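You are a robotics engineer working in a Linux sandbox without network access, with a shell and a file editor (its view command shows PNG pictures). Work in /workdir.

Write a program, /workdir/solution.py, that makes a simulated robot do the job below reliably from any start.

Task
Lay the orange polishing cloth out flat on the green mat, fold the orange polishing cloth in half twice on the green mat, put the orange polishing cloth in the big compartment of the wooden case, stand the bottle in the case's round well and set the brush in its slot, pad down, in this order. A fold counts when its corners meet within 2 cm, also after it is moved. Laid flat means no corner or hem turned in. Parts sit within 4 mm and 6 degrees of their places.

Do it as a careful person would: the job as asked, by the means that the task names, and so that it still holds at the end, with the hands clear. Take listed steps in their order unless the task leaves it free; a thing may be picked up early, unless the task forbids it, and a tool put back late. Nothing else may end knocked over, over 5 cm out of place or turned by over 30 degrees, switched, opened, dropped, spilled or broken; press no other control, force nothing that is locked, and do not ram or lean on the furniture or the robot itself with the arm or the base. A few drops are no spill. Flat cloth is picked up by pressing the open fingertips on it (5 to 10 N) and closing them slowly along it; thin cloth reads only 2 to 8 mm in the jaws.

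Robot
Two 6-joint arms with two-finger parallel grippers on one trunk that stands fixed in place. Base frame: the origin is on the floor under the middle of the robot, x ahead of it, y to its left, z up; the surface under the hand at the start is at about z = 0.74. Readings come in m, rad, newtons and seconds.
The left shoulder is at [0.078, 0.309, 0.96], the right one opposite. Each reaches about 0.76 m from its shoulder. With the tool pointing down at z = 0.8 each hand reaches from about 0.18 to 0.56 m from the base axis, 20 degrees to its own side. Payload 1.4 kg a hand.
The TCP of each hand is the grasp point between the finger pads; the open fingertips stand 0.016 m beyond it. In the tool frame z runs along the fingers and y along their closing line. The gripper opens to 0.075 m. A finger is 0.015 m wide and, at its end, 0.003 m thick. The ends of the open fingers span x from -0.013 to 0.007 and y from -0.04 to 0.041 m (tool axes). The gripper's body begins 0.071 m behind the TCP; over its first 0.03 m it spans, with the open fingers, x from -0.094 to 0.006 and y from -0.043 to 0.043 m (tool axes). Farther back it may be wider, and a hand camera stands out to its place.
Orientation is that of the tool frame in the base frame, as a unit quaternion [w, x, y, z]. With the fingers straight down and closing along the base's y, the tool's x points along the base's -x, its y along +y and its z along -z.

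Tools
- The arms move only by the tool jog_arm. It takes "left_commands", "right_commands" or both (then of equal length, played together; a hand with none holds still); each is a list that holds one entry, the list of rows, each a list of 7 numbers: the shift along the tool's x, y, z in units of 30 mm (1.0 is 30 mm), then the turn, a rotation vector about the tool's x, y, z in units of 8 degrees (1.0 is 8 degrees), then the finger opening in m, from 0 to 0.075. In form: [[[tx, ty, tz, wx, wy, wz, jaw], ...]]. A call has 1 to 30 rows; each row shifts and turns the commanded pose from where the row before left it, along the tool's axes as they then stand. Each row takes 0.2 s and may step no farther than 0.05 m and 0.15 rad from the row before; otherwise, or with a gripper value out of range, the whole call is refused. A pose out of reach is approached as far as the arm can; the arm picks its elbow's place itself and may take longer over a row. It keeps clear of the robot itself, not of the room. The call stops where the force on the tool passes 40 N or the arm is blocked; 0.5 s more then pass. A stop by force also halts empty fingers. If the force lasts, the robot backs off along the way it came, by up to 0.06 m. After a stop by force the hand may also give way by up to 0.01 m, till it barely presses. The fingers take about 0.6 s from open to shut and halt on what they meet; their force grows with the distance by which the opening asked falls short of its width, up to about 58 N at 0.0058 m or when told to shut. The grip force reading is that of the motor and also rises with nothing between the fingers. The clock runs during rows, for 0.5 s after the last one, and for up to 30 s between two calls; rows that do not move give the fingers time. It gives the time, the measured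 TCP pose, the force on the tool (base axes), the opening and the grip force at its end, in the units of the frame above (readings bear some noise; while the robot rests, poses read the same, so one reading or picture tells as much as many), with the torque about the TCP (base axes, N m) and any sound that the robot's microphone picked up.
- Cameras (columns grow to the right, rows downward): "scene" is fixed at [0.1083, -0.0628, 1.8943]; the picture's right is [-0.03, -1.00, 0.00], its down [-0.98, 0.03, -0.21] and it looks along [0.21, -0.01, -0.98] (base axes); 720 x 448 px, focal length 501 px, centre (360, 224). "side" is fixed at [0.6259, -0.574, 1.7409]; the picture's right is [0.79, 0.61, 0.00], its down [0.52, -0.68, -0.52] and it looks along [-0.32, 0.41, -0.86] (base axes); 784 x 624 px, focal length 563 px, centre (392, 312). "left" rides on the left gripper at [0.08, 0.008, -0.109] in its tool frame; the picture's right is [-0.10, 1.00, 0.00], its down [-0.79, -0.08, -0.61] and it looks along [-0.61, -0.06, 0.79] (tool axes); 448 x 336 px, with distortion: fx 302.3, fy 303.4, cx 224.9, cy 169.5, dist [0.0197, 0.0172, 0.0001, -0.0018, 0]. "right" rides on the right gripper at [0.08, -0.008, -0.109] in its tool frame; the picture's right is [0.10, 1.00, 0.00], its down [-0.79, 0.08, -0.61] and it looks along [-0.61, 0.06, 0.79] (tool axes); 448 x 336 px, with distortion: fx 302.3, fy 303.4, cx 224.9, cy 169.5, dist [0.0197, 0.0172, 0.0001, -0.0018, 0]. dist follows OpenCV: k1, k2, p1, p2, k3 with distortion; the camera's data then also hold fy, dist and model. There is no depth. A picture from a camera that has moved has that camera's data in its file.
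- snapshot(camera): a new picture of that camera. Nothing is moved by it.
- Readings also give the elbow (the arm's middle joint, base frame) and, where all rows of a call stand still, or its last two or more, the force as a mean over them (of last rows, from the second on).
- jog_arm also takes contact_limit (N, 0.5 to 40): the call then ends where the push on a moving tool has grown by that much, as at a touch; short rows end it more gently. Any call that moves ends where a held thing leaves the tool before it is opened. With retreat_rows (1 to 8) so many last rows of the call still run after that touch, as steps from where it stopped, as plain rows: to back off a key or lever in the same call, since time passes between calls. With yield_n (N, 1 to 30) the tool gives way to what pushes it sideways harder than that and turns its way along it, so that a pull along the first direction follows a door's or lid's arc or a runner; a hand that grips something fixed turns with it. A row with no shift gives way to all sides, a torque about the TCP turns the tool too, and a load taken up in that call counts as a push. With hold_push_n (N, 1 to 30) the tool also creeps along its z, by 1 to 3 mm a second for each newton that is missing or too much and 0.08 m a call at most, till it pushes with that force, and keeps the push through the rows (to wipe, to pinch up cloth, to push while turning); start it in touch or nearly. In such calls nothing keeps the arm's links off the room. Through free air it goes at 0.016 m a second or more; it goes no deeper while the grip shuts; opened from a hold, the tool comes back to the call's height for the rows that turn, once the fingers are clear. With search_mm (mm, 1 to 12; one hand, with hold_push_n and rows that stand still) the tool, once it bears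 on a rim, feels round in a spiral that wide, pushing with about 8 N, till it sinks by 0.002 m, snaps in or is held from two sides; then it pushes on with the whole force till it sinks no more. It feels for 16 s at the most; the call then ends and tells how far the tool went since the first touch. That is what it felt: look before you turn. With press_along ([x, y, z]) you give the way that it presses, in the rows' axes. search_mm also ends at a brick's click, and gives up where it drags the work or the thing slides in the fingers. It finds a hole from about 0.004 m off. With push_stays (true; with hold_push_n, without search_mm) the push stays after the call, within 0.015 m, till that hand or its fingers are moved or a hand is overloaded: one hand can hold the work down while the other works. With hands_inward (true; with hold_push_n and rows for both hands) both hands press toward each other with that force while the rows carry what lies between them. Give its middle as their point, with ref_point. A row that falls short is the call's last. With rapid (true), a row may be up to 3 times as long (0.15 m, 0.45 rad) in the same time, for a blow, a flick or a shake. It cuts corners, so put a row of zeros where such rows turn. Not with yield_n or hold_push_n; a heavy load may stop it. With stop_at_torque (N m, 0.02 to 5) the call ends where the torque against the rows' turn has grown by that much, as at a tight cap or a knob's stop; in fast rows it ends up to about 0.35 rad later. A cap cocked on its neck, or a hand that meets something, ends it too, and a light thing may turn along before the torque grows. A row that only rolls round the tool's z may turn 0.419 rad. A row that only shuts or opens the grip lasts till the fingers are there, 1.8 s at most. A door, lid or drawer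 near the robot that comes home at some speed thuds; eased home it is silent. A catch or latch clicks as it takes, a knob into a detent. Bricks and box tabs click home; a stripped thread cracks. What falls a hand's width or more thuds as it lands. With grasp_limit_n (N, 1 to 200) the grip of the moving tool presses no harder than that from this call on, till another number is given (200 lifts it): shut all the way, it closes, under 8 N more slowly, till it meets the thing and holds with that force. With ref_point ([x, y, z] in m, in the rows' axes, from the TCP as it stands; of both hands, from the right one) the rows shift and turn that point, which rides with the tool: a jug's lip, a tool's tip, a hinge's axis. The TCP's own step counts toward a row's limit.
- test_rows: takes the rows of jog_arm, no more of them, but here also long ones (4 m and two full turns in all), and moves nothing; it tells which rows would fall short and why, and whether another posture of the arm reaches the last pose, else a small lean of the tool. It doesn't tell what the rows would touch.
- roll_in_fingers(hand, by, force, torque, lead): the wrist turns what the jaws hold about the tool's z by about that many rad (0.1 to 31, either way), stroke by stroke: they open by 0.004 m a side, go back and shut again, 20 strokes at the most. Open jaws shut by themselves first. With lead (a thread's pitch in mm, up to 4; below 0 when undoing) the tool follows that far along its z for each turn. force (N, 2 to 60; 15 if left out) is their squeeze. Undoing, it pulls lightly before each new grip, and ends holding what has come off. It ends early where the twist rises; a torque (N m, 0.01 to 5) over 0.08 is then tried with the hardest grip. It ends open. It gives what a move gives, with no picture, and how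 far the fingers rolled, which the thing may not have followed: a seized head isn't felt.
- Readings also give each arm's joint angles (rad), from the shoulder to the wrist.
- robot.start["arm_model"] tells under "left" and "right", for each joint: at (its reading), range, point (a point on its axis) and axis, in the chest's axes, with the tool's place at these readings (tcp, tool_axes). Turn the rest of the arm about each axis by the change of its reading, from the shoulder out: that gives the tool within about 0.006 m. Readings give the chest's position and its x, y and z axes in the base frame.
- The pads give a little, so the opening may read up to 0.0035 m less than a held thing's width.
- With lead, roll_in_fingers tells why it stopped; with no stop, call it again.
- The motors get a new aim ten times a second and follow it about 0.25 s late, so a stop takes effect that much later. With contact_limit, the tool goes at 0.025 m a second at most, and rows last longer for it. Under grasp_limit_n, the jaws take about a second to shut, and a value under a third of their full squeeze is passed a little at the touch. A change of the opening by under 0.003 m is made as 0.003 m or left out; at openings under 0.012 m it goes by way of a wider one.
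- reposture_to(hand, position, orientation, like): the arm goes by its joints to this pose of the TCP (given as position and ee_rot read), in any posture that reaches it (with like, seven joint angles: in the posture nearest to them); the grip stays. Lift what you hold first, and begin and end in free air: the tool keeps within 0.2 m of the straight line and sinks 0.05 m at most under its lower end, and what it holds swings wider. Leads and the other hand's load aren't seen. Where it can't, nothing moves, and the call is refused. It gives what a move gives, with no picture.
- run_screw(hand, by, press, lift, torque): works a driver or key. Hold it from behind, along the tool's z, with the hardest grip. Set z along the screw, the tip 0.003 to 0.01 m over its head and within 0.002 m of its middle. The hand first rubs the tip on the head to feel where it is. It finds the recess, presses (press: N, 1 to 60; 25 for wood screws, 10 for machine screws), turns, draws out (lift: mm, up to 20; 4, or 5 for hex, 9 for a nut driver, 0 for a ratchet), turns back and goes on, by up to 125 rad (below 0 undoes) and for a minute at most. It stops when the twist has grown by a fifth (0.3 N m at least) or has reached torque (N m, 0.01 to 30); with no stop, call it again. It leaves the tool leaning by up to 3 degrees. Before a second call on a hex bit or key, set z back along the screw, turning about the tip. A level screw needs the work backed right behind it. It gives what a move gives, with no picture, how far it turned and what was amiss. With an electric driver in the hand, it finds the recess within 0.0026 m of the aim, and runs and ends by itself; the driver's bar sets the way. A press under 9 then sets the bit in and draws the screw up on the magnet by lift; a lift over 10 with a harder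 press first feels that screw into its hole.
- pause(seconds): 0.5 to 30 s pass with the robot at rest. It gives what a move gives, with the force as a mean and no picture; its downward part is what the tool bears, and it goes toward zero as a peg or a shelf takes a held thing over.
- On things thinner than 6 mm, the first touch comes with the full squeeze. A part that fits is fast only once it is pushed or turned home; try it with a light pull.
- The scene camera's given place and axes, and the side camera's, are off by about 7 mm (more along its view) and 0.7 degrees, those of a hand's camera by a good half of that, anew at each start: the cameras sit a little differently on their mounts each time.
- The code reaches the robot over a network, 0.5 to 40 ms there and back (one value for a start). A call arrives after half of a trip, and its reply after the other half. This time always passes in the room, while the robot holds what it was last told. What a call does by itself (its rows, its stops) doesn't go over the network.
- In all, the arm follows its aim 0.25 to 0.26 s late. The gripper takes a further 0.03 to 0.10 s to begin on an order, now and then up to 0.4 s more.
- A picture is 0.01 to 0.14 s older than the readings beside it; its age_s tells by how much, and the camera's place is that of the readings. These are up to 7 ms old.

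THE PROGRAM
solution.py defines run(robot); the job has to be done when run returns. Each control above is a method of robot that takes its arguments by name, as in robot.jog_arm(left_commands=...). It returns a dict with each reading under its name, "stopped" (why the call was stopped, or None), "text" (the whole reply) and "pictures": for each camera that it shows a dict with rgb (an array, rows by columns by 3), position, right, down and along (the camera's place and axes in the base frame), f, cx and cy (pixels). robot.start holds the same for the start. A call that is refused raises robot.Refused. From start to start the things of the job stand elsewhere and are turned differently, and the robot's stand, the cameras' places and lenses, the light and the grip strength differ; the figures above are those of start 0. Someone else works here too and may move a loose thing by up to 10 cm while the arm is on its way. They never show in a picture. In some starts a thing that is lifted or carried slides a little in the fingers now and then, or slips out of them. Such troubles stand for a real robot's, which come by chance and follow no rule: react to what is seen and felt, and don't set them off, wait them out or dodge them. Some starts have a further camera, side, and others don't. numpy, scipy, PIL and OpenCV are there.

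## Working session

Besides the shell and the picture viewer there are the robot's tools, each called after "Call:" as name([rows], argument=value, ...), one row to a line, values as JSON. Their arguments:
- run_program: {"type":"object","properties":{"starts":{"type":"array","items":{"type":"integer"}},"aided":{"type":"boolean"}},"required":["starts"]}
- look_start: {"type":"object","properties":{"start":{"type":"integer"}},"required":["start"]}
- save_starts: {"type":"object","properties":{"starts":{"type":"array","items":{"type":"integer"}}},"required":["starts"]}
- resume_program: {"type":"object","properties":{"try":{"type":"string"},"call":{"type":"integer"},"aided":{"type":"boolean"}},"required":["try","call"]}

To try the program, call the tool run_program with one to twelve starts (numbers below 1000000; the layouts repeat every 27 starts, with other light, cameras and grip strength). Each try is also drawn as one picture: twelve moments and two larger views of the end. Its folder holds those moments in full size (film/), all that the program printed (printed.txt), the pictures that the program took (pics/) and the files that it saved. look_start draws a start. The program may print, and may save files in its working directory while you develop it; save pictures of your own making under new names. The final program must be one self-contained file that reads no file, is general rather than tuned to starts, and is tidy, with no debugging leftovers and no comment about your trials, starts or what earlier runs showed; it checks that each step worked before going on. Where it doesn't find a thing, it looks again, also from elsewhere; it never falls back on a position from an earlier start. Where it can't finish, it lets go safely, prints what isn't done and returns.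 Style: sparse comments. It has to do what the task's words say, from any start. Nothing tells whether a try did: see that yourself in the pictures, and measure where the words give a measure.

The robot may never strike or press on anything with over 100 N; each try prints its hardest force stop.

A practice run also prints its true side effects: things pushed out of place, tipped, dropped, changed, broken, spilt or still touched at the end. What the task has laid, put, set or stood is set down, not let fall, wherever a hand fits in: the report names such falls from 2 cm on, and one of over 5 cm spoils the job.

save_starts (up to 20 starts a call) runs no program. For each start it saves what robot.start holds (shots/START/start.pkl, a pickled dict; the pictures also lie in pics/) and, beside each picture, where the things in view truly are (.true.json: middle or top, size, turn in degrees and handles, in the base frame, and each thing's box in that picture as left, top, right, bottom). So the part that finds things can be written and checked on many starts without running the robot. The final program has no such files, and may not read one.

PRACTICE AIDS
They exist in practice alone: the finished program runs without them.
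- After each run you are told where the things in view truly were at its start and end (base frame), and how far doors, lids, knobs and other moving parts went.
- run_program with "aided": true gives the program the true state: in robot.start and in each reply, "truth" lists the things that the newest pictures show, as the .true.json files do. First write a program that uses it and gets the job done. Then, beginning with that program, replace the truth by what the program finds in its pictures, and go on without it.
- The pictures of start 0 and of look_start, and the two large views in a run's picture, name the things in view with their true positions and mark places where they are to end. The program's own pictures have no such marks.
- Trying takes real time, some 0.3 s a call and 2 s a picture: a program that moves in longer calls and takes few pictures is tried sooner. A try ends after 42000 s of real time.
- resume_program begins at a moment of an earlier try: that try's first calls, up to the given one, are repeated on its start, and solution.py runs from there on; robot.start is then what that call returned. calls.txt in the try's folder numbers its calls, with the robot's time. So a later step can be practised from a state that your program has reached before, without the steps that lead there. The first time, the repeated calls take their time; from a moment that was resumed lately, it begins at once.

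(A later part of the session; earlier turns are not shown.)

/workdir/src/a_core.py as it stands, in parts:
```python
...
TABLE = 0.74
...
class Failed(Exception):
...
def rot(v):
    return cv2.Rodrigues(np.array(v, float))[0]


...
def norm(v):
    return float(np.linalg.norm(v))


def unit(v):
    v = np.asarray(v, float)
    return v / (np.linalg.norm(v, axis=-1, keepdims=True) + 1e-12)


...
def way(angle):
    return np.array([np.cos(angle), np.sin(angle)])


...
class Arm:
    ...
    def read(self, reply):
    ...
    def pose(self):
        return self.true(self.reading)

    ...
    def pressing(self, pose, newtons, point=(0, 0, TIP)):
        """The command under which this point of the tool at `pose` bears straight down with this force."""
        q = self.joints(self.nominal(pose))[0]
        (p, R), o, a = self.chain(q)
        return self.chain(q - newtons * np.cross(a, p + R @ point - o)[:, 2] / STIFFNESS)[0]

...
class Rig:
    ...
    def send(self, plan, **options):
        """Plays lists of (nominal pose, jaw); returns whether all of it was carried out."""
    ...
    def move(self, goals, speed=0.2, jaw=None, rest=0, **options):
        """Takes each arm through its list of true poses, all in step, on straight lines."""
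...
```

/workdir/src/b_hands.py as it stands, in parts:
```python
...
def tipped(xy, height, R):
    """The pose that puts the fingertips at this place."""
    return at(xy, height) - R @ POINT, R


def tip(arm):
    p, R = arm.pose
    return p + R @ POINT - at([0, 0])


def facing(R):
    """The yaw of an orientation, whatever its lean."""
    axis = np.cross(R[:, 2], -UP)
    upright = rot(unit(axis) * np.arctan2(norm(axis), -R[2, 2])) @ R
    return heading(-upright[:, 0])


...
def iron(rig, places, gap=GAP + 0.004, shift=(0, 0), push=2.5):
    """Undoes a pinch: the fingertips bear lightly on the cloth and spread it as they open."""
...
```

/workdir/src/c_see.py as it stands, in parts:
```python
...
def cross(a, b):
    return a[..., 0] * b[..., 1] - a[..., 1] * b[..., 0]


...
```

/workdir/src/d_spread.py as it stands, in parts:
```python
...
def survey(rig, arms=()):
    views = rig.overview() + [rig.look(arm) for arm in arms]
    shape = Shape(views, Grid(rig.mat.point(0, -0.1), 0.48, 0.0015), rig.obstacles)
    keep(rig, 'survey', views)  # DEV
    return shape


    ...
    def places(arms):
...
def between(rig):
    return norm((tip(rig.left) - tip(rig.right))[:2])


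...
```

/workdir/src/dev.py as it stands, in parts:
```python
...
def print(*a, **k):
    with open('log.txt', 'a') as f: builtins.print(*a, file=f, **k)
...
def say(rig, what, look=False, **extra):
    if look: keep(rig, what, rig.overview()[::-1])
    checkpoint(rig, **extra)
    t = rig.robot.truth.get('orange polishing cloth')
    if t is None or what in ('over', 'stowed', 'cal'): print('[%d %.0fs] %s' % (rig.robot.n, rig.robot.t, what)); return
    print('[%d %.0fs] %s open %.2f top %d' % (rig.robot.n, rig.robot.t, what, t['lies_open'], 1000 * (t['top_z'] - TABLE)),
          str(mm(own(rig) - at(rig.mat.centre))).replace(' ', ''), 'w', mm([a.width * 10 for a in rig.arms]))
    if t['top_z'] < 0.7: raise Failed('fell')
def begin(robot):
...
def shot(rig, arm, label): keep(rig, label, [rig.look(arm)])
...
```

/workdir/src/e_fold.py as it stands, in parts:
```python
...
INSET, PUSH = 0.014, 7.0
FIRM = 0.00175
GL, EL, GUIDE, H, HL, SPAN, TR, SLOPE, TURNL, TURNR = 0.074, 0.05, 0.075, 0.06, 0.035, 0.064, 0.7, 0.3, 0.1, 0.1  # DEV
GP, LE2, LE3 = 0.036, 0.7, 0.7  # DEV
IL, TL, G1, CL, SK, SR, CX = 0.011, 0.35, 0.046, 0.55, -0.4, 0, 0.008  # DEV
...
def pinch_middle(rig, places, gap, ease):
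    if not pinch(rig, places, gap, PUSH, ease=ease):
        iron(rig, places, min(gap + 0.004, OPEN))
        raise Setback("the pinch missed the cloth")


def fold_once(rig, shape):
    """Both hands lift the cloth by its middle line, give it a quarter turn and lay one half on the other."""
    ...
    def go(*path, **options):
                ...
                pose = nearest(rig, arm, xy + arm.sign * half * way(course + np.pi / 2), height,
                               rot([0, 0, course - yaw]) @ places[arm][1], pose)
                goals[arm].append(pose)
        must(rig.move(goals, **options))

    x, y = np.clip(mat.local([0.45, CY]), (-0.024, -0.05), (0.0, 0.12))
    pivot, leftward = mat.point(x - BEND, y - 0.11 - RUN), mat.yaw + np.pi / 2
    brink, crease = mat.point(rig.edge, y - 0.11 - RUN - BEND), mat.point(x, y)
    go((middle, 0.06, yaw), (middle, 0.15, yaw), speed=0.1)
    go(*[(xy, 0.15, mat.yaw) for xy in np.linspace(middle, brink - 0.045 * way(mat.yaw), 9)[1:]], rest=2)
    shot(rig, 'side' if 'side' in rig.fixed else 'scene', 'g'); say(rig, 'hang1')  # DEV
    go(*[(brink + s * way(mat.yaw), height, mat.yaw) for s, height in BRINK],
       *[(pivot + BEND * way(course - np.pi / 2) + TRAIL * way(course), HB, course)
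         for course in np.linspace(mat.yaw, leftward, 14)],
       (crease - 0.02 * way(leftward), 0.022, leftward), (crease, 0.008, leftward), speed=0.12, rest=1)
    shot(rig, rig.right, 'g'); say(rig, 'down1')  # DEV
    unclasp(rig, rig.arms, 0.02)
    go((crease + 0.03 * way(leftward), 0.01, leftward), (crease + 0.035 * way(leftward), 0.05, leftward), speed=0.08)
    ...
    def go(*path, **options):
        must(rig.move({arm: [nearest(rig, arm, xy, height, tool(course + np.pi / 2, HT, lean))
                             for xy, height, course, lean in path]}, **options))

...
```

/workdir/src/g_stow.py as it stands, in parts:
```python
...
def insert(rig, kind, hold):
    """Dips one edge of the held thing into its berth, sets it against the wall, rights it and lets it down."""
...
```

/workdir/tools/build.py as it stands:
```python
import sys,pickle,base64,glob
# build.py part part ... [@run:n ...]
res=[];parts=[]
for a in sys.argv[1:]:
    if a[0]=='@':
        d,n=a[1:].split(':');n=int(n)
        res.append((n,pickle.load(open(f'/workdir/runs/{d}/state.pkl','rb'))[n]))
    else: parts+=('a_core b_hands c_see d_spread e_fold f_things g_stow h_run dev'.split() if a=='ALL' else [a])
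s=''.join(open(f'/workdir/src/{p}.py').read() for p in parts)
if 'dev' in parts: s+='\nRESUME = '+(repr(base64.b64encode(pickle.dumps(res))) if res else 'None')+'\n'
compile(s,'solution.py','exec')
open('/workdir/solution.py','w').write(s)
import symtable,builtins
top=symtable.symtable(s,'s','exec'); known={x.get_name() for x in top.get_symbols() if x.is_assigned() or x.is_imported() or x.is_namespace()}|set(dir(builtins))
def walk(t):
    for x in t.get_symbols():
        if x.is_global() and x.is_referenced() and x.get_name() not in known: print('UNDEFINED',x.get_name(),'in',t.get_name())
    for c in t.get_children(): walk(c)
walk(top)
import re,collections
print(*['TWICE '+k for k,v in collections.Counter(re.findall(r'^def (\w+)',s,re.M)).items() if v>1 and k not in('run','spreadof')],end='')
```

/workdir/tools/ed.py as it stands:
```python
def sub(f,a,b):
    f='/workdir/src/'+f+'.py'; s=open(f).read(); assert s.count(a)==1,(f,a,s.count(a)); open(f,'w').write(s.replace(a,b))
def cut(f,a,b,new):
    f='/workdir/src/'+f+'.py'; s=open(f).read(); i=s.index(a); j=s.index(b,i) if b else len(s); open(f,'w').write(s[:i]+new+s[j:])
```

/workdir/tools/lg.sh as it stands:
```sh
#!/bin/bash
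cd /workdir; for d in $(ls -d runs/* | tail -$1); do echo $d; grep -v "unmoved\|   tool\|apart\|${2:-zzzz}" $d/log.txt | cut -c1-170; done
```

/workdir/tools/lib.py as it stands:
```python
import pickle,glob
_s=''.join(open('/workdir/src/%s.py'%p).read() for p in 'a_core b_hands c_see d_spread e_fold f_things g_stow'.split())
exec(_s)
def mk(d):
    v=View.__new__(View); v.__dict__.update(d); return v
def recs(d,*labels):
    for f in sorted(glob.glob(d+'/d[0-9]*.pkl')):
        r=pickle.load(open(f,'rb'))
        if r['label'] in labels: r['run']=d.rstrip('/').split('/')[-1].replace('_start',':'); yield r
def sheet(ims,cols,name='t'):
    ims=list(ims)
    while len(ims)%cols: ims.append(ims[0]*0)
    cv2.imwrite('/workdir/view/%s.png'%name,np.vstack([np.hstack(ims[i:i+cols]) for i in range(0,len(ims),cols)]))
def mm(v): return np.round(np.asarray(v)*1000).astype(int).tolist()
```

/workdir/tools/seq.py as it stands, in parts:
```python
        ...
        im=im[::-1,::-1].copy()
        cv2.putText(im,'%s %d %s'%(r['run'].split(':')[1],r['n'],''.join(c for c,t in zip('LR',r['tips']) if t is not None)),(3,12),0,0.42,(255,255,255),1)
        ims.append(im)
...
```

```bash
cd /workdir && for s in 21 4 9; do echo == $s; grep -h "tool left\|tool right\|pinched1\|hang1\|down1\|\] fold_once" runs/149_start$s/log.txt | grep -v "no tool" | sed 's/open [0-9.]* //' | awk '/tool/{printf "%s %s %s; ",$2,$3,$4; next}{print}' | cut -c1-165 | head -9; done
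```

```text
== 21
left -1.28 0.45; right -1.58 0.10; [173 280s] fold_once [10, 66, 66] top 11 [[106,-95,7],[-132,-87,1],[-126,162,6],[122,153,1]] w [248, 248]
left -1.29 0.45; right -1.59 0.00; [205 332s] fold_once [9, 68, 67] top 10 [[105,-93,8],[-137,-90,1],[-131,160,6],[115,155,1]] w [248, 248]
left -1.30 0.45; right -1.60 0.00; [237 380s] fold_once [8, 67, 66] top 10 [[106,-97,8],[-136,-91,1],[-127,159,6],[120,149,1]] w [248, 248]
left -1.29 0.45; right -1.59 0.05; [269 432s] fold_once [9, 66, 67] top 12 [[108,-97,7],[-134,-97,1],[-134,153,5],[111,152,1]] w [252, 248]
left -1.29 0.45; right -1.59 0.00; [301 479s] fold_once [9, 68, 67] top 10 [[106,-99,7],[-136,-94,1],[-130,157,6],[118,150,1]] w [248, 248]
left -1.09 0.45; right -1.59 0.00; [333 535s] fold_once [10, 67, 67] top 12 [[105,-99,9],[-134,-94,1],[-126,156,6],[118,148,1]] w [248, 248]
left -1.10 0.45; right -1.60 0.00; [365 582s] fold_once [9, 68, 67] top 12 [[105,-98,9],[-135,-94,1],[-127,156,5],[118,151,1]] w [248, 248]
left -1.27 0.45; right -1.57 0.10; [397 634s] fold_once [10, 69, 68] top 11 [[113,-95,10],[-128,-93,1],[-125,159,6],[123,152,1]] w [248, 248]
left -1.27 0.45; right -1.57 0.05; [429 682s] fold_once [10, 68, 69] top 9 [[116,-91,9],[-129,-105,1],[-143,146,4],[104,157,1]] w [252, 248]
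== 4
left -1.60 0.35; right -1.60 0.05; [148 266s] pinched1 top 24 [[95,-90,11],[99,157,12],[-111,166,1],[-120,-91,1]] w [18, 18]
[151 271s] hang1 top 165 [[-217,-278,42],[-221,-32,45],[-234,-28,36],[-241,-284,36]] w [18, 18]
left -1.61 0.35; right -1.61 0.05; [282 538s] pinched1 top 25 [[99,161,1],[104,-91,1],[-111,-97,1],[-117,158,1]] w [18, 16]
[285 543s] hang1 top 164 [[-242,-40,39],[-184,-270,55],[-239,-286,30],[-249,-35,39]] w [18, 16]
[288 553s] down1 top 32 [[-127,21,3],[121,56,11],[121,9,1],[-133,9,1]] w [18, 16]
[298 568s] fold_once [72, 7, 76] top 24 [[-127,21,2],[124,59,5],[120,18,1],[-137,13,2]] w [255, 234]
left -1.57 0.35; right -1.57 0.05; [501 931s] fold_once [11, 69, 67] top 19 [[-131,-96,1],[-138,157,1],[115,153,1],[100,-99,13]] w [247, 250]
left -1.56 0.35; right -1.56 0.05; [533 991s] fold_once [6, 69, 67] top 14 [[-119,-101,1],[-142,152,1],[109,166,1],[120,-87,12]] w [247, 250]
left -1.51 0.35; right -1.51 0.05; [549 1020s] fold_once [7, 68, 67] top 14 [[-126,-100,1],[-146,153,1],[107,164,1],[110,-90,12]] w [247, 250]
== 9
left -1.46 0.40; right -1.61 0.00; [272 479s] pinched1 top 24 [[106,167,2],[-110,169,1],[-122,-80,1],[96,-88,8]] w [17, 17]
[275 484s] hang1 top 166 [[-227,-39,59],[-217,-65,27],[-240,-308,43],[-223,-291,39]] w [17, 17]
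[278 494s] down1 top 35 [[-143,12,1],[-114,-27,1],[130,10,1],[113,9,1]] w [17, 17]
[288 513s] fold_once [99, 10, 75] top 17 [[-143,12,2],[-115,-25,1],[131,14,1],[114,13,1]] w [235, 252]
left -1.59 0.45; right -1.59 0.00; [478 864s] pinched1 top 26 [[101,-94,1],[-119,-83,13],[-116,168,7],[104,161,1]] w [17, 17]
[481 869s] hang1 top 169 [[-253,-288,41],[-268,-293,45],[-234,-55,24],[-224,-45,61]] w [17, 17]
[484 879s] down1 top 32 [[111,13,2],[116,-6,12],[-134,-29,7],[-146,21,6]] w [17, 17]
[494 893s] fold_once [87, 11, 69] top 31 [[117,34,2],[119,14,13],[-129,-21,6],[-139,18,7]] w [235, 235]
```

```bash
cd /workdir && S=0.36 G=1 python3 tools/fp.py g,survey 5 300 149_start4:280:298 149_start9:270:288 149_start9:476:494 149_start12:268:286
```

```text
(no output)
```

View /workdir/view/t.png

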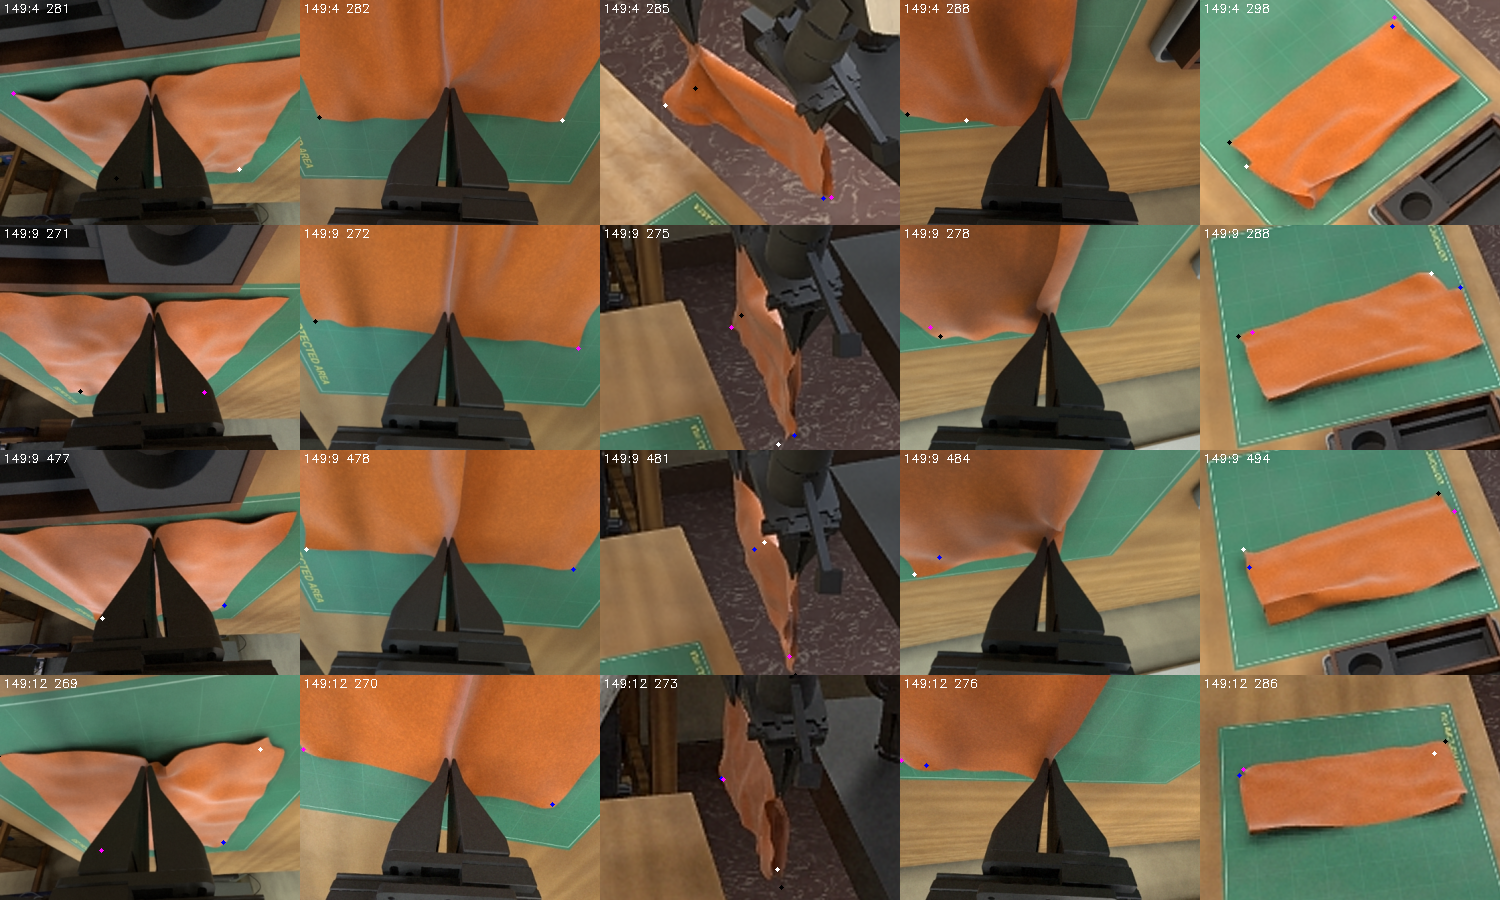

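```bash
cd /workdir && cat > tools/f1.py <<'E'
import sys; sys.path.insert(0,'/workdir/tools')
from lib import *
for pat in sys.argv[1:]:
  for d in sorted(glob.glob('/workdir/runs/'+pat)):
    rs=list(recs(d,'g','survey'))
    for i,r in enumerate(rs):
        if r['label']=='g' and rs[i-1]['label']=='survey' and i+2<len(rs):
            before,after,hang=rs[i-1]['own'],rs[i+1]['own'],rs[i+2]['own']; out=[]
            for k,s in ((0,1),(1,-1)):
                idx=np.argsort(-s*before[:,1])[:2]; idx=idx[np.argsort(before[idx,0])]
                u=unit((before[idx[1]]-before[idx[0]])[:2]); t=r['tips'][k][:2]
                v=mk(rs[i+k]['views'][0])
                out.append('%s off %3d len %d moved %s inset %2d z %s dz %3d'%('LR'[k],1000*(t-before[idx,:2].mean(0))@u,1000*norm(before[idx[1],:2]-before[idx[0],:2]),mm((after-before)[idx,:2]@u),-1000*s*cross(u,t-before[idx[0],:2]),mm(before[idx,2]-TABLE),1000*(hang[idx[1],2]-hang[idx[0],2])))
            print(r['run'],r['n'],' | '.join(out))
E
python3 tools/f1.py '149_*' '148*' '13[0-3]*'
```

```text
149:12 147 L off   0 len 247 moved [18, -16] inset  6 z [1, 1] dz  -3 | R off   0 len 258 moved [21, -17] inset 27 z [3, 1] dz  -3
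149:12 269 L off   2 len 237 moved [13, -29] inset -1 z [3, 1] dz   7 | R off   0 len 251 moved [19, -18] inset 28 z [1, 1] dz   0
149:12 422 L off   0 len 256 moved [20, -20] inset  8 z [1, 10] dz  -2 | R off   0 len 249 moved [21, -17] inset 24 z [12, 1] dz  -2
149:14 292 L off  -3 len 253 moved [14, -21] inset 11 z [1, 1] dz   2 | R off  -1 len 253 moved [19, -19] inset 27 z [1, 1] dz   1
149:16 236 L off  -5 len 252 moved [14, -19] inset -5 z [17, 1] dz  -1 | R off  -7 len 255 moved [12, -25] inset 14 z [1, 2] dz  -1
149:16 588 L off  -5 len 251 moved [13, -24] inset  8 z [1, 9] dz   0 | R off  -3 len 252 moved [15, -18] inset 25 z [5, 1] dz  -5
149:2 214 L off  -2 len 253 moved [16, -19] inset  9 z [5, 1] dz  -2 | R off  -5 len 249 moved [18, -20] inset 25 z [11, 7] dz  -1
149:2 444 L off  -3 len 255 moved [15, -20] inset  9 z [1, 1] dz   1 | R off  -1 len 254 moved [17, -20] inset 27 z [1, 1] dz   3
149:4 147 L off  -3 len 247 moved [15, -22] inset  7 z [1, 13] dz   9 | R off   0 len 251 moved [16, -20] inset 23 z [1, 12] dz   6
149:4 281 L off  -5 len 250 moved [11, -23] inset 14 z [1, 1] dz   0 | R off   8 len 254 moved [27, -12] inset 35 z [1, 1] dz  25
149:9 271 L off  -1 len 255 moved [19, -20] inset  9 z [1, 3] dz  32 | R off  -2 len 253 moved [17, -18] inset 23 z [1, 8] dz  -4
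149:9 477 L off  -2 len 251 moved [13, -18] inset 10 z [7, 1] dz  37 | R off  -6 len 255 moved [14, -21] inset 23 z [14, 1] dz  -4
148:20 331 L off  -9 len 243 moved [14, -20] inset  6 z [20, 3] dz  -9 | R off   0 len 252 moved [21, -23] inset 26 z [1, 12] dz   2
131:1 123 L off  -1 len 254 moved [15, -18] inset  5 z [1, 1] dz   5 | R off  -1 len 254 moved [15, -19] inset 26 z [1, 3] dz   1
132:8 153 L off  -1 len 250 moved [15, -16] inset  7 z [1, 1] dz   2 | R off   0 len 254 moved [22, -17] inset 27 z [1, 1] dz   0
133:5 252 L off  -1 len 242 moved [14, -21] inset  3 z [1, 22] dz   7 | R off  -4 len 249 moved [17, -17] inset 25 z [11, 1] dz  -4
```

```bash
cd /workdir && cat > tools/jaws.py <<'E'
import sys; sys.path.insert(0,'/workdir/tools')
from lib import *
# jaws.py labels cols run:n,n ...
ims=[]
for a in sys.argv[3:]:
    d,*ns=a.split(':'); ns=[int(x) for x in ns[0].split(',')] if ns else None
    for dd in sorted(glob.glob('/workdir/runs/'+d)):
      for r in recs(dd,*sys.argv[1].split(',')):
        v=mk(r['views'][0])
        if ns and r['n'] not in ns or v.rgb.shape[0]!=336: continue
        im=cv2.resize(v.rgb[85:185,160:290,::-1],(260,200),interpolation=cv2.INTER_CUBIC)
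        cv2.putText(im,'%s %d %s'%(r['run'],r['n'],r.get('note','')),(3,12),0,0.4,(255,255,255),1); ims.append(im)
sheet(ims,int(sys.argv[2]))
E
python3 tools/jaws.py g 5 149_start9:271,272,477 149_start14:292,293 149_start2:214,444 149_start16:236,588 149_start4:282
```

```text
(no output)
```

View /workdir/view/t.png

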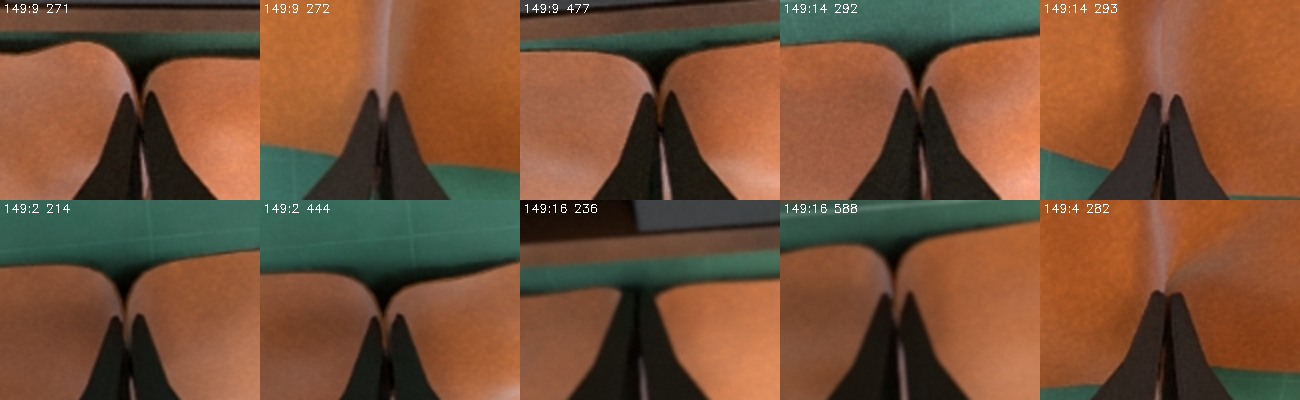

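```bash
cd /workdir && grep -h "stretch" runs/149_start9/log.txt | cut -c1-30 | tr '\n' ' '; grep -h "stretch" runs/149_start4/log.txt | cut -c1-30 | tr '\n' ' '; python3 - <<'E'
exec(open('tools/ed.py').read())
sub('e_fold','''    go((middle, 0.06, yaw), (middle, 0.15, yaw), speed=0.1)
''','''    for h in STAGES: go((middle, h, yaw), speed=0.1); shot(rig, rig.left, 'k'); say(rig, 'up %d span %d' % (h * 1000, between(rig) * 1000))  # DEV
    go((middle, 0.06, yaw), (middle, 0.15, yaw), speed=0.1) if not STAGES else 0
''')
sub('e_fold','''        iron(rig, places, min(gap''','''        for a in places: shot(rig, a, 'k')  # DEV
        say(rig, 'missed')  # DEV
        iron(rig, places, min(gap''')
sub('e_fold','FIRM = 0.00175\n','FIRM = 0.00175\nSTAGES = ()  # DEV\n')
E
cat > src/exp64.py <<'E'
def main(robot):
    global LIMIT, STAGES
    LIMIT = 3000; STAGES = (0.02, 0.05, 0.1, 0.15)
    rig = begin(robot)
    fold_once(rig, survey(rig)); say(rig, 'end')
E
python3 tools/build.py ALL exp64 @149_start9:262 @149_start4:485 @149_start21:157
```

```text
   ! 92 left hand out of reach [255 446s]   stretch misfit 6  [262 456s]   stretch misfit 3  [418 751s]   stretch misfit 16 [425 762s]   stretch misfit 20 [432 775s]   stretch misfit 12 [461 826s]   stretch misfit 4  [468 840s]   stretch misfit 5  [131 231s]   stretch misfit 4  [138 242s]   stretch misfit 3  [265 492s]   stretch misfit 3  [272 505s]   stretch misfit 3  [478 876s]   stretch misfit 5  [485 888s]   stretch misfit 5  [510 938s]   stretch misfit 9  [517 949s]   stretch misfit 4  [574 1061s]   stretch misfit 6 [581 1074s]   stretch misfit 4 
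```

Call:
resume_program(try="149_start9", call=262, aided=true)

```text
start 9: the program ran to its end; ended at 510 s after 31 calls; force stops 0; side effects: none; picture: runs/150_start9/film.png
truly, at the start (base frame, m): orange polishing cloth middle [0.479, -0.374, 0.756], its own corners [[0.497, -0.263, 0.741], [0.505, -0.345, 0.741], [0.541, -0.465, 0.741], [0.406, -0.353, 0.741]], 30% lying open; green mat top [0.525, -0.105, 0.74], turned -90.0 degrees; big compartment of the wooden case top [0.485, 0.248, 0.75], turned -90.0 degrees; cleaner bottle middle [0.486, 0.496, 0.789], turned -94.0 degrees; record brush middle [0.449, 0.382, 0.76], turned -81.0 degrees; cleaning job tray middle [0.485, 0.26, 0.747], turned -90.0 degrees; wooden case middle [0.485, 0.218, 0.758], turned -90.0 degrees
truly, at the end (base frame, m): orange polishing cloth middle [0.518, -0.047, 0.742], its own corners [[0.384, -0.095, 0.742], [0.413, -0.132, 0.741], [0.659, -0.092, 0.741], [0.641, -0.094, 0.741]], 53% lying open; green mat top [0.525, -0.105, 0.74], turned -90.0 degrees; big compartment of the wooden case top [0.485, 0.248, 0.75], turned -90.0 degrees; cleaner bottle middle [0.486, 0.496, 0.789], turned -94.0 degrees; record brush middle [0.449, 0.382, 0.76], turned -81.0 degrees; cleaning job tray middle [0.485, 0.26, 0.747], turned -90.0 degrees; wooden case middle [0.485, 0.218, 0.758], turned -90.0 degrees; channel one fader middle [0.484, -0.748, 0.789], slid to 0.0 (shut 0.0, open 0.07); channel two fader middle [0.481, -0.778, 0.789], slid to 0.008 (shut 0.0, open 0.07)
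truly, parts that move: channel one fader slides from 0 (shut) to 70 (open) mm: 0 at the start, 0 to 0 on the way, 0 at the end; channel two fader slides from 0 (shut) to 70 (open) mm: 8 at the start, 8 to 8 on the way, 8 at the end; channel three fader slides from 0 (shut) to 70 (open) mm: 4 at the start, 4 to 4 on the way, 4 at the end
```

Call:
resume_program(try="149_start4", call=485, aided=true)

```text
start 4: the program ran to its end; ended at 912 s after 15 calls; force stops 0; side effects: none; picture: runs/151_start4/film.png
truly, at the start (base frame, m): orange polishing cloth middle [0.378, -0.489, 0.755], its own corners [[0.387, -0.373, 0.741], [0.389, -0.451, 0.741], [0.441, -0.556, 0.741], [0.405, -0.584, 0.741]], 24% lying open; green mat top [0.475, -0.155, 0.74], turned -90.0 degrees; big compartment of the wooden case top [0.435, 0.198, 0.75], turned -90.0 degrees; cleaner bottle middle [0.5, 0.448, 0.789], turned -172.0 degrees; record brush middle [0.399, 0.332, 0.76], turned -81.0 degrees; cleaning job tray middle [0.435, 0.21, 0.747], turned -90.0 degrees; wooden case middle [0.435, 0.168, 0.758], turned -90.0 degrees
truly, at the end (base frame, m): orange polishing cloth middle [0.461, -0.124, 0.742], its own corners [[0.343, -0.252, 0.741], [0.337, 0.001, 0.741], [0.588, 0.001, 0.741], [0.578, -0.252, 0.753]], 96% lying open; green mat top [0.475, -0.155, 0.74], turned -90.0 degrees; big compartment of the wooden case top [0.435, 0.198, 0.75], turned -90.0 degrees; cleaner bottle middle [0.5, 0.448, 0.789], turned -172.0 degrees; record brush middle [0.399, 0.332, 0.76], turned -81.0 degrees; wooden case middle [0.435, 0.168, 0.758], turned -90.0 degrees; cleaning job tray middle [0.435, 0.21, 0.747], turned -90.0 degrees
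truly, parts that move: channel one fader slides from 0 (shut) to 70 (open) mm: 0 at the start, 0 to 0 on the way, 0 at the end; channel two fader slides from 0 (shut) to 70 (open) mm: 8 at the start, 8 to 8 on the way, 8 at the end; channel three fader slides from 0 (shut) to 70 (open) mm: 4 at the start, 4 to 4 on the way, 4 at the end; channel four fader slides from 0 (shut) to 70 (open) mm: 0 at the start, 0 to 0 on the way, 0 at the end; channel five fader slides from 0 (shut) to 70 (open) mm: 8 at the start, 8 to 8 on the way, 8 at the end; channel six fader slides from 0 (shut) to 70 (open) mm: 4 at the start, 4 to 4 on the way, 4 at the end; effect fader slides from 0 (shut) to 70 (open) mm: 0 at the start, 0 to 0 on the way, 0 at the end; rack amplifier master knob turns from -135 (shut) to 135 (open) degrees: 60 at the start, 60 to 60 on the way, 60 at the end
```

Call:
resume_program(try="149_start21", call=157, aided=true)

```text
start 21: the program ran to its end; ended at 275 s after 15 calls; force stops 0; side effects: none; picture: runs/152_start21/film.png
truly, at the start (base frame, m): orange polishing cloth middle [0.498, -0.327, 0.757], its own corners [[0.483, -0.223, 0.741], [0.485, -0.309, 0.741], [0.556, -0.415, 0.741], [0.536, -0.292, 0.741]], 26% lying open; green mat top [0.575, -0.055, 0.74], turned -90.0 degrees; big compartment of the wooden case top [0.535, 0.298, 0.75], turned -90.0 degrees; cleaner bottle middle [0.585, 0.518, 0.789], turned -89.0 degrees; record brush middle [0.499, 0.432, 0.76], turned -81.0 degrees; cleaning job tray middle [0.535, 0.31, 0.747], turned -90.0 degrees; wooden case middle [0.535, 0.268, 0.758], turned -90.0 degrees
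truly, at the end (base frame, m): orange polishing cloth middle [0.566, -0.021, 0.742], its own corners [[0.683, -0.146, 0.748], [0.444, -0.144, 0.741], [0.446, 0.105, 0.746], [0.692, 0.102, 0.741]], 97% lying open; green mat top [0.575, -0.055, 0.74], turned -90.0 degrees; big compartment of the wooden case top [0.535, 0.298, 0.75], turned -90.0 degrees; cleaner bottle middle [0.585, 0.518, 0.789], turned -89.0 degrees; record brush middle [0.499, 0.432, 0.76], turned -81.0 degrees; wooden case middle [0.535, 0.268, 0.758], turned -90.0 degrees; cleaning job tray middle [0.535, 0.31, 0.747], turned -90.0 degrees
truly, parts that move: channel one fader slides from 0 (shut) to 70 (open) mm: 0 at the start, 0 to 0 on the way, 0 at the end; channel two fader slides from 0 (shut) to 70 (open) mm: 8 at the start, 8 to 8 on the way, 8 at the end
```

```bash
cd /workdir; tools/lg.sh 3; G=1 python3 tools/fp.py g,k 4 340 '150*:0:281' '151*' '152*'
```

```text
runs/150_start9
[274 475s] pinched1 open 0.85 top 25 [[104,168,3],[-113,167,1],[-123,-80,1],[97,-87,8]] w [17, 17]
[276 476s] up 20 span 219 open 0.86 top 33 [[100,169,3],[-114,167,1],[-121,-82,1],[95,-85,8]] w [17, 17]
[278 477s] up 50 span 216 open 0.76 top 61 [[91,166,1],[-105,162,1],[-109,-85,1],[78,-86,8]] w [17, 17]
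[280 478s] up 100 span 217 open 0.43 top 109 [[39,172,1],[-75,156,1],[-63,-93,1],[35,-79,6]] w [17, 17]
[282 480s] up 150 span 217 open 0.12 top 162 [[22,172,49],[13,146,15],[-24,-94,39],[-8,-76,35]] w [17, 17]
[284 483s] hang1 open 0.11 top 167 [[-221,-40,59],[-214,-66,26],[-242,-308,44],[-223,-291,39]] w [17, 17]
[287 493s] down1 open 0.49 top 37 [[-144,10,1],[-116,-28,1],[130,8,1],[113,7,1]] w [17, 17]
[293 510s] end open 0.53 top 17 [[-141,11,2],[-112,-26,1],[134,12,1],[116,10,1]] w [206, 197]
runs/151_start4
[497 902s] missed open 0.94 top 23 [[-125,-93,1],[-117,162,1],[98,171,1],[125,-79,13]] w [18, 0]
EXC <run_path>.Setback: the pinch missed the cloth [('main', 2139)]
runs/152_start21
[169 265s] missed open 0.93 top 20 [[92,-100,7],[-120,-89,1],[-118,165,6],[131,146,1]] w [0, 16]
EXC <run_path>.Setback: the pinch missed the cloth [('main', 2139)]
```

View /workdir/view/t.png

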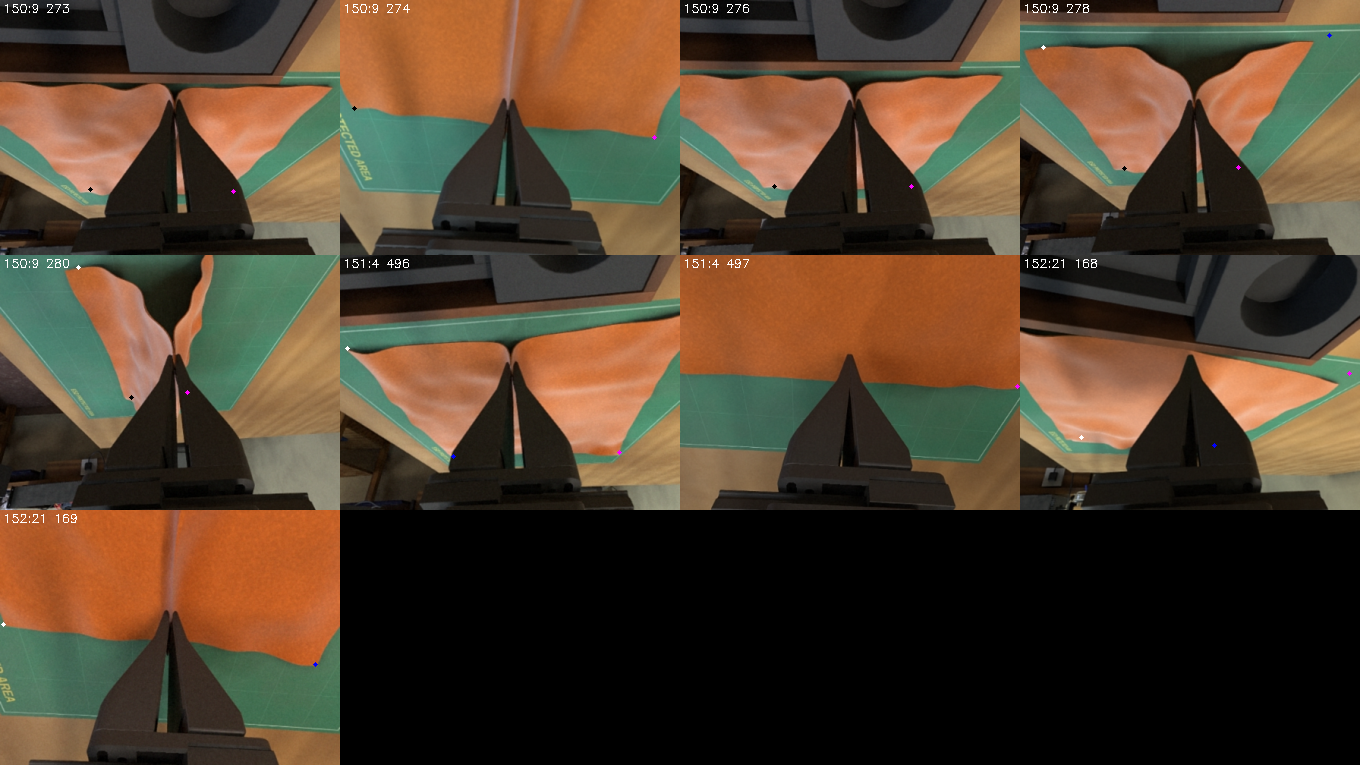

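```bash
cd /workdir && sed -n '148,166p;187,195p;224,269p' src/a_core.py; cat > src/exp65.py <<'E'
def main(robot):
    global LIMIT
    LIMIT = 3000
    def probe(rig, places, gap, ease):
        def bear(*steps):
            rig.send({arm: [(arm.pressing(tipped(xy, 0, rot(roll * np.r_[way(facing(R)), 0]) @ R), f), gap) for f, roll in steps] for arm, (xy, R) in places.items()})
            print('  f %2d roll %5.2f' % steps[-1], *['| %s y.z %6.3f tip %s' % (a.side[0], a.pose[1][2, 1], np.round(1000 * (tip(a) - [*places[a][0], 0]), 1)) for a in places])
        rig.move({arm: [tipped(xy, h, R) for h in (0.03, 0.008)] for arm, (xy, R) in places.items()}, speed=0.12, jaw=gap)
        print('  air          ', *['| %s y.z %6.3f tip %s' % (a.side[0], a.pose[1][2, 1], np.round(1000 * (tip(a) - [*places[a][0], 0]), 1)) for a in places])
        bear((0, 0), (2, 0), (5, 0), (7, 0))
        for roll in (0.03, 0.06, 0.09, 0.12, 0.06, 0.03, 0, -0.03, -0.06, -0.09, -0.12, -0.06, -0.03, 0): bear((7, roll))
        bear((11, 0), (15, 0))
        for roll in (0.06, -0.06, 0): bear((15, roll))
        raise Failed('done')
    globals()['pinch_middle'] = probe
    rig = begin(robot)
    fold_once(rig, survey(rig))
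E
python3 tools/build.py ALL exp65 @149_start9:262 @149_start4:485 @149_start21:157
```

```text
# ---------------------------------------------------------------- arms

REST = np.array([0, 0, np.pi / 2, np.pi / 2, np.pi / 2, 0])
LOW = np.array([-2.58, -1.53, 0.50, -1.535, 0.035, -2.059])
HIGH = np.array([2.58, 2.05, 3.05, 1.535, 3.106, 2.059])
WRIST = np.array([-0.044, 0, -0.1663])
FINGERTIPS = np.array([[0.0056, -0.0396, TIP], [0.0056, 0.0396, TIP]])
FINGER = [np.array([(x, y, z) for z, low, high, thick in part for x in (low, high) for y in (0, thick)]) for part in (
    ((TIP, -0.013, 0.007, 0.004), (-0.005, -0.02, 0.008, 0.008)),
    ((-0.005, -0.02, 0.008, 0.008), (-0.07, -0.04, 0.02, 0.03)))]
SAG = np.radians([0, 0.033, 0.06, 0.22, 0.2, 0])
STIFFNESS = np.array([80, 80, 80, 10, 10, 10])
PLAY = np.radians([0, 0, 0, 0.08, 0.14, 0])
# base shift and tilt, six joint zeros, camera shift and turn
PRIOR = np.array([0.014, 0.012, 0.003, 0.004, 0.014, 0.012, 0.008, 0.01, 0.035, 0.025, 0.06,
                  0.006, 0.004, 0.007, 0.007, 0.005, 0.005])


    def read(self, reply):
        w, x, y, z = reply[self.side + "_ee_rot"]
        self.reading = (np.array(reply[self.side + "_position"], float),
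                        Rotation.from_quat([x, y, z, w]).as_matrix())
        self.q = np.array(reply[self.side + "_joint angles"], float)[[0, 1, 3, 4, 5, 6]]
        self.width = reply[self.side + "_grip_width"]
        self.grip = reply[self.side + "_grasp_force"]
        self.force = np.array(reply.get(self.side + "_mean force", reply[self.side + "_wrist_force"]), float)

    def true_chain(self, q):
        (p, R), o, a = self.chain(q)
        wrist = p + R @ WRIST
        masses = np.array([1.2, 1.0, 0.45, 0.4, 0.35, 0.75])
        centres = np.array([(o[1] + o[2]) / 2, (o[2] + o[3]) / 2, o[3], (o[3] + wrist) / 2, wrist,
                            p + R @ [-0.035, 0, -0.09]])
        load = np.zeros(6)
        for i, first in ((1, 0), (2, 1), (3, 3), (4, 4)):
            arm = masses[first:] @ (centres[first:] - o[i])
            load[i] = 9.81 * (a[i, 1] * arm[0] - a[i, 0] * arm[1])
        e = self.error
        tilt = rot([e[3], e[4], 0])
        q = q + e[5:11] + SAG * load + PLAY * np.tanh(load / 0.1)
        return self.chain(q, tilt, e[:3] + self.pivots[0] - tilt @ self.pivots[0])

    def true(self, pose):
        """Where the tool really is when the motors read `pose`."""
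        q = self.joints(pose)[0]
        (p0, R0), (p1, R1) = self.chain(q)[0], self.true_chain(q)[0]
        return p1 + pose[0] - p0, R1 @ rot(rotvec(R0.T @ pose[1]))

    def nominal(self, pose):
        guess = pose
        for _ in range(3):
            p, R = self.true(guess)
            guess = guess[0] + pose[0] - p, rot(rotvec(pose[1] @ R.T @ guess[1]))
        return guess

    def margin(self, pose):
        rough = self.joints(pose)[1].min()
        return self.joints(self.nominal(pose))[1].min() if -0.2 < rough < 0.35 else rough

    @property
    def pose(self):
        return self.true(self.reading)

    @property
    def aim(self):
        return self.true(self.command)

    def pressing(self, pose, newtons, point=(0, 0, TIP)):
        """The command under which this point of the tool at `pose` bears straight down with this force."""
        q = self.joints(self.nominal(pose))[0]
        (p, R), o, a = self.chain(q)
        return self.chain(q - newtons * np.cross(a, p + R @ point - o)[:, 2] / STIFFNESS)[0]
```

Call:
resume_program(try="149_start4", call=485, aided=true)

```text
start 4: the program ran to its end; ended at 910 s after 25 calls; force stops 0; side effects: care cloth is still touched; picture: runs/153_start4/film.png
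truly, at the start (base frame, m): orange polishing cloth middle [0.378, -0.489, 0.755], its own corners [[0.387, -0.373, 0.741], [0.389, -0.451, 0.741], [0.441, -0.556, 0.741], [0.405, -0.584, 0.741]], 24% lying open; green mat top [0.475, -0.155, 0.74], turned -90.0 degrees; big compartment of the wooden case top [0.435, 0.198, 0.75], turned -90.0 degrees; cleaner bottle middle [0.5, 0.448, 0.789], turned -172.0 degrees; record brush middle [0.399, 0.332, 0.76], turned -81.0 degrees; cleaning job tray middle [0.435, 0.21, 0.747], turned -90.0 degrees; wooden case middle [0.435, 0.168, 0.758], turned -90.0 degrees
truly, at the end (base frame, m): orange polishing cloth middle [0.466, -0.124, 0.741], its own corners [[0.343, -0.252, 0.741], [0.338, 0.001, 0.741], [0.593, 0.003, 0.741], [0.594, -0.247, 0.752]], 99% lying open; green mat top [0.475, -0.155, 0.74], turned -90.0 degrees; big compartment of the wooden case top [0.435, 0.198, 0.75], turned -90.0 degrees; cleaner bottle middle [0.5, 0.448, 0.789], turned -172.0 degrees; record brush middle [0.399, 0.332, 0.76], turned -81.0 degrees; wooden case middle [0.435, 0.168, 0.758], turned -90.0 degrees; cleaning job tray middle [0.435, 0.21, 0.747], turned -90.0 degrees
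```

Call:
resume_program(try="149_start21", call=157, aided=true)

```text
start 21: the program ran to its end; ended at 273 s after 25 calls; force stops 0; side effects: care cloth is still touched; picture: runs/154_start21/film.png
truly, at the start (base frame, m): orange polishing cloth middle [0.498, -0.327, 0.757], its own corners [[0.483, -0.223, 0.741], [0.485, -0.309, 0.741], [0.556, -0.415, 0.741], [0.536, -0.292, 0.741]], 26% lying open; green mat top [0.575, -0.055, 0.74], turned -90.0 degrees; big compartment of the wooden case top [0.535, 0.298, 0.75], turned -90.0 degrees; cleaner bottle middle [0.585, 0.518, 0.789], turned -89.0 degrees; record brush middle [0.499, 0.432, 0.76], turned -81.0 degrees; cleaning job tray middle [0.535, 0.31, 0.747], turned -90.0 degrees; wooden case middle [0.535, 0.268, 0.758], turned -90.0 degrees
truly, at the end (base frame, m): orange polishing cloth middle [0.565, -0.018, 0.742], its own corners [[0.688, -0.142, 0.748], [0.437, -0.145, 0.741], [0.441, 0.108, 0.746], [0.693, 0.108, 0.741]], 100% lying open; green mat top [0.575, -0.055, 0.74], turned -90.0 degrees; big compartment of the wooden case top [0.535, 0.298, 0.75], turned -90.0 degrees; cleaner bottle middle [0.585, 0.518, 0.789], turned -89.0 degrees; record brush middle [0.499, 0.432, 0.76], turned -81.0 degrees; wooden case middle [0.535, 0.268, 0.758], turned -90.0 degrees; cleaning job tray middle [0.535, 0.31, 0.747], turned -90.0 degrees
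truly, parts that move: channel one fader slides from 0 (shut) to 70 (open) mm: 0 at the start, 0 to 0 on the way, 0 at the end
```

```bash
cd /workdir; tools/lg.sh 2
```

```text
runs/153_start4
  air           | l y.z  0.010 tip [-0.8 -2.7 12.4] | r y.z  0.035 tip [10.3  3.9 15. ]
  f  7 roll  0.00 | l y.z  0.003 tip [-1.5 -0.3  2.2] | r y.z  0.024 tip [8.2 1.4 1.8]
  f  7 roll  0.03 | l y.z  0.027 tip [-1.7 -0.9  3. ] | r y.z  0.042 tip [8.1 1.9 2.4]
  f  7 roll  0.06 | l y.z  0.056 tip [-1.7 -1.1  4. ] | r y.z  0.071 tip [7.8 2.2 3.1]
  f  7 roll  0.09 | l y.z  0.083 tip [-1.9 -0.9  3.9] | r y.z  0.104 tip [7.8 2.  4.2]
  f  7 roll  0.12 | l y.z  0.115 tip [-2.1 -1.   4.9] | r y.z  0.134 tip [7.6 2.  4.8]
  f  7 roll  0.06 | l y.z  0.067 tip [-0.9  0.7  3.5] | r y.z  0.082 tip [7.5 2.  3.4]
  f  7 roll  0.03 | l y.z  0.040 tip [-1.5  0.1  2.9] | r y.z  0.054 tip [7.6 2.1 2.8]
  f  7 roll  0.00 | l y.z  0.012 tip [-2.  -1.4  2. ] | r y.z  0.024 tip [7.7 1.9 2. ]
  f  7 roll -0.03 | l y.z -0.017 tip [-0.2  0.7  3.2] | r y.z -0.003 tip [8.3 2.1 1.4]
  f  7 roll -0.06 | l y.z -0.044 tip [-0.8  0.4  3. ] | r y.z -0.032 tip [8.3 1.6 1.9]
  f  7 roll -0.09 | l y.z -0.074 tip [-0.1  0.7  3.9] | r y.z -0.061 tip [9.  1.7 2.7]
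  f  7 roll -0.12 | l y.z -0.103 tip [-0.1  0.5  4.7] | r y.z -0.091 tip [8.8 2.2 3.2]
  f  7 roll -0.06 | l y.z -0.055 tip [-1.1 -0.9  3.9] | r y.z -0.040 tip [9.5 0.4 2.7]
  f  7 roll -0.03 | l y.z -0.026 tip [-1.  -0.4  3.3] | r y.z -0.011 tip [8.6 2.  1.5]
  f  7 roll  0.00 | l y.z  0.003 tip [-1.6 -0.9  2.9] | r y.z  0.018 tip [8.5 2.  2.1]
  f 15 roll  0.00 | l y.z  0.005 tip [-0.7  1.6  1.3] | r y.z  0.017 tip [7.6 1.1 0.7]
  f 15 roll  0.06 | l y.z  0.053 tip [-2.   0.4  2.1] | r y.z  0.068 tip [7.2 0.7 2.2]
  f 15 roll -0.06 | l y.z -0.044 tip [-0.6  2.   1.7] | r y.z -0.039 tip [ 8.4 -0.3  0.8]
  f 15 roll  0.00 | l y.z  0.005 tip [-0.3  2.4  1.1] | r y.z  0.012 tip [8.  1.1 0.7]
EXC <run_path>.Failed: done [('main', 2151)]
runs/154_start21
  air           | l y.z -0.004 tip [-1.   8.3  8.6] | r y.z -0.004 tip [-0.1 -6.1  6.5]
  f  7 roll  0.00 | l y.z -0.001 tip [-0.  11.8  5.1] | r y.z -0.001 tip [ 0.9 -6.8  0. ]
  f  7 roll  0.03 | l y.z  0.024 tip [ 0.7 10.8  4.8] | r y.z  0.022 tip [ 0.7 -6.2  1.3]
  f  7 roll  0.06 | l y.z  0.061 tip [ 2.5 11.5  4.9] | r y.z  0.050 tip [ 0.4 -5.8  2. ]
  f  7 roll  0.09 | l y.z  0.092 tip [ 3.7 12.2  5. ] | r y.z  0.079 tip [-0.3 -5.   2.8]
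  f  7 roll  0.12 | l y.z  0.130 tip [ 4.5 12.1  5.3] | r y.z  0.110 tip [-0.6 -4.6  3.5]
  f  7 roll  0.06 | l y.z  0.078 tip [ 2.2 11.7  4.9] | r y.z  0.050 tip [ 0.2 -7.2  1.6]
  f  7 roll  0.03 | l y.z  0.040 tip [ 1.  11.   4.8] | r y.z  0.029 tip [ 0.2 -6.5  0.9]
  f  7 roll  0.00 | l y.z  0.007 tip [-0.4 10.7  5.1] | r y.z -0.003 tip [ 0.6 -6.9  0.1]
  f  7 roll -0.03 | l y.z -0.025 tip [-2.3 11.   5.9] | r y.z -0.033 tip [ 1.  -7.3  0.4]
  f  7 roll -0.06 | l y.z -0.063 tip [-5.9  9.8  8.9] | r y.z -0.056 tip [ 1.3 -7.   1.2]
  f  7 roll -0.09 | l y.z -0.072 tip [-6.4 10.2  9.4] | r y.z -0.083 tip [ 0.3 -7.4  1.6]
  f  7 roll -0.12 | l y.z -0.086 tip [-6.6 10.4  9.5] | r y.z -0.090 tip [-0.6 -7.1  1.9]
  f  7 roll -0.06 | l y.z -0.081 tip [-7.   9.6 10.1] | r y.z -0.065 tip [ 1.6 -6.7  2.2]
  f  7 roll -0.03 | l y.z -0.039 tip [-2.8  9.7  7.4] | r y.z -0.030 tip [ 0.7 -4.6  1.3]
  f  7 roll  0.00 | l y.z -0.007 tip [-0.7 10.   5. ] | r y.z -0.003 tip [ 0.3 -4.7  0.8]
  f 15 roll  0.00 | l y.z -0.003 tip [-0.7 11.6  3.5] | r y.z -0.007 tip [-0.7 -5.9 -1.3]
  f 15 roll  0.06 | l y.z  0.056 tip [ 1.7 12.9  3.1] | r y.z  0.042 tip [-1.1 -5.8 -0.1]
  f 15 roll -0.06 | l y.z -0.057 tip [-5.7 12.   6.9] | r y.z -0.061 tip [ 0.6 -8.4 -0.8]
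  f 15 roll  0.00 | l y.z -0.001 tip [-0.5 12.1  3.3] | r y.z -0.008 tip [ 0.2 -8.1 -1.3]
EXC <run_path>.Failed: done [('main', 2151)]
```

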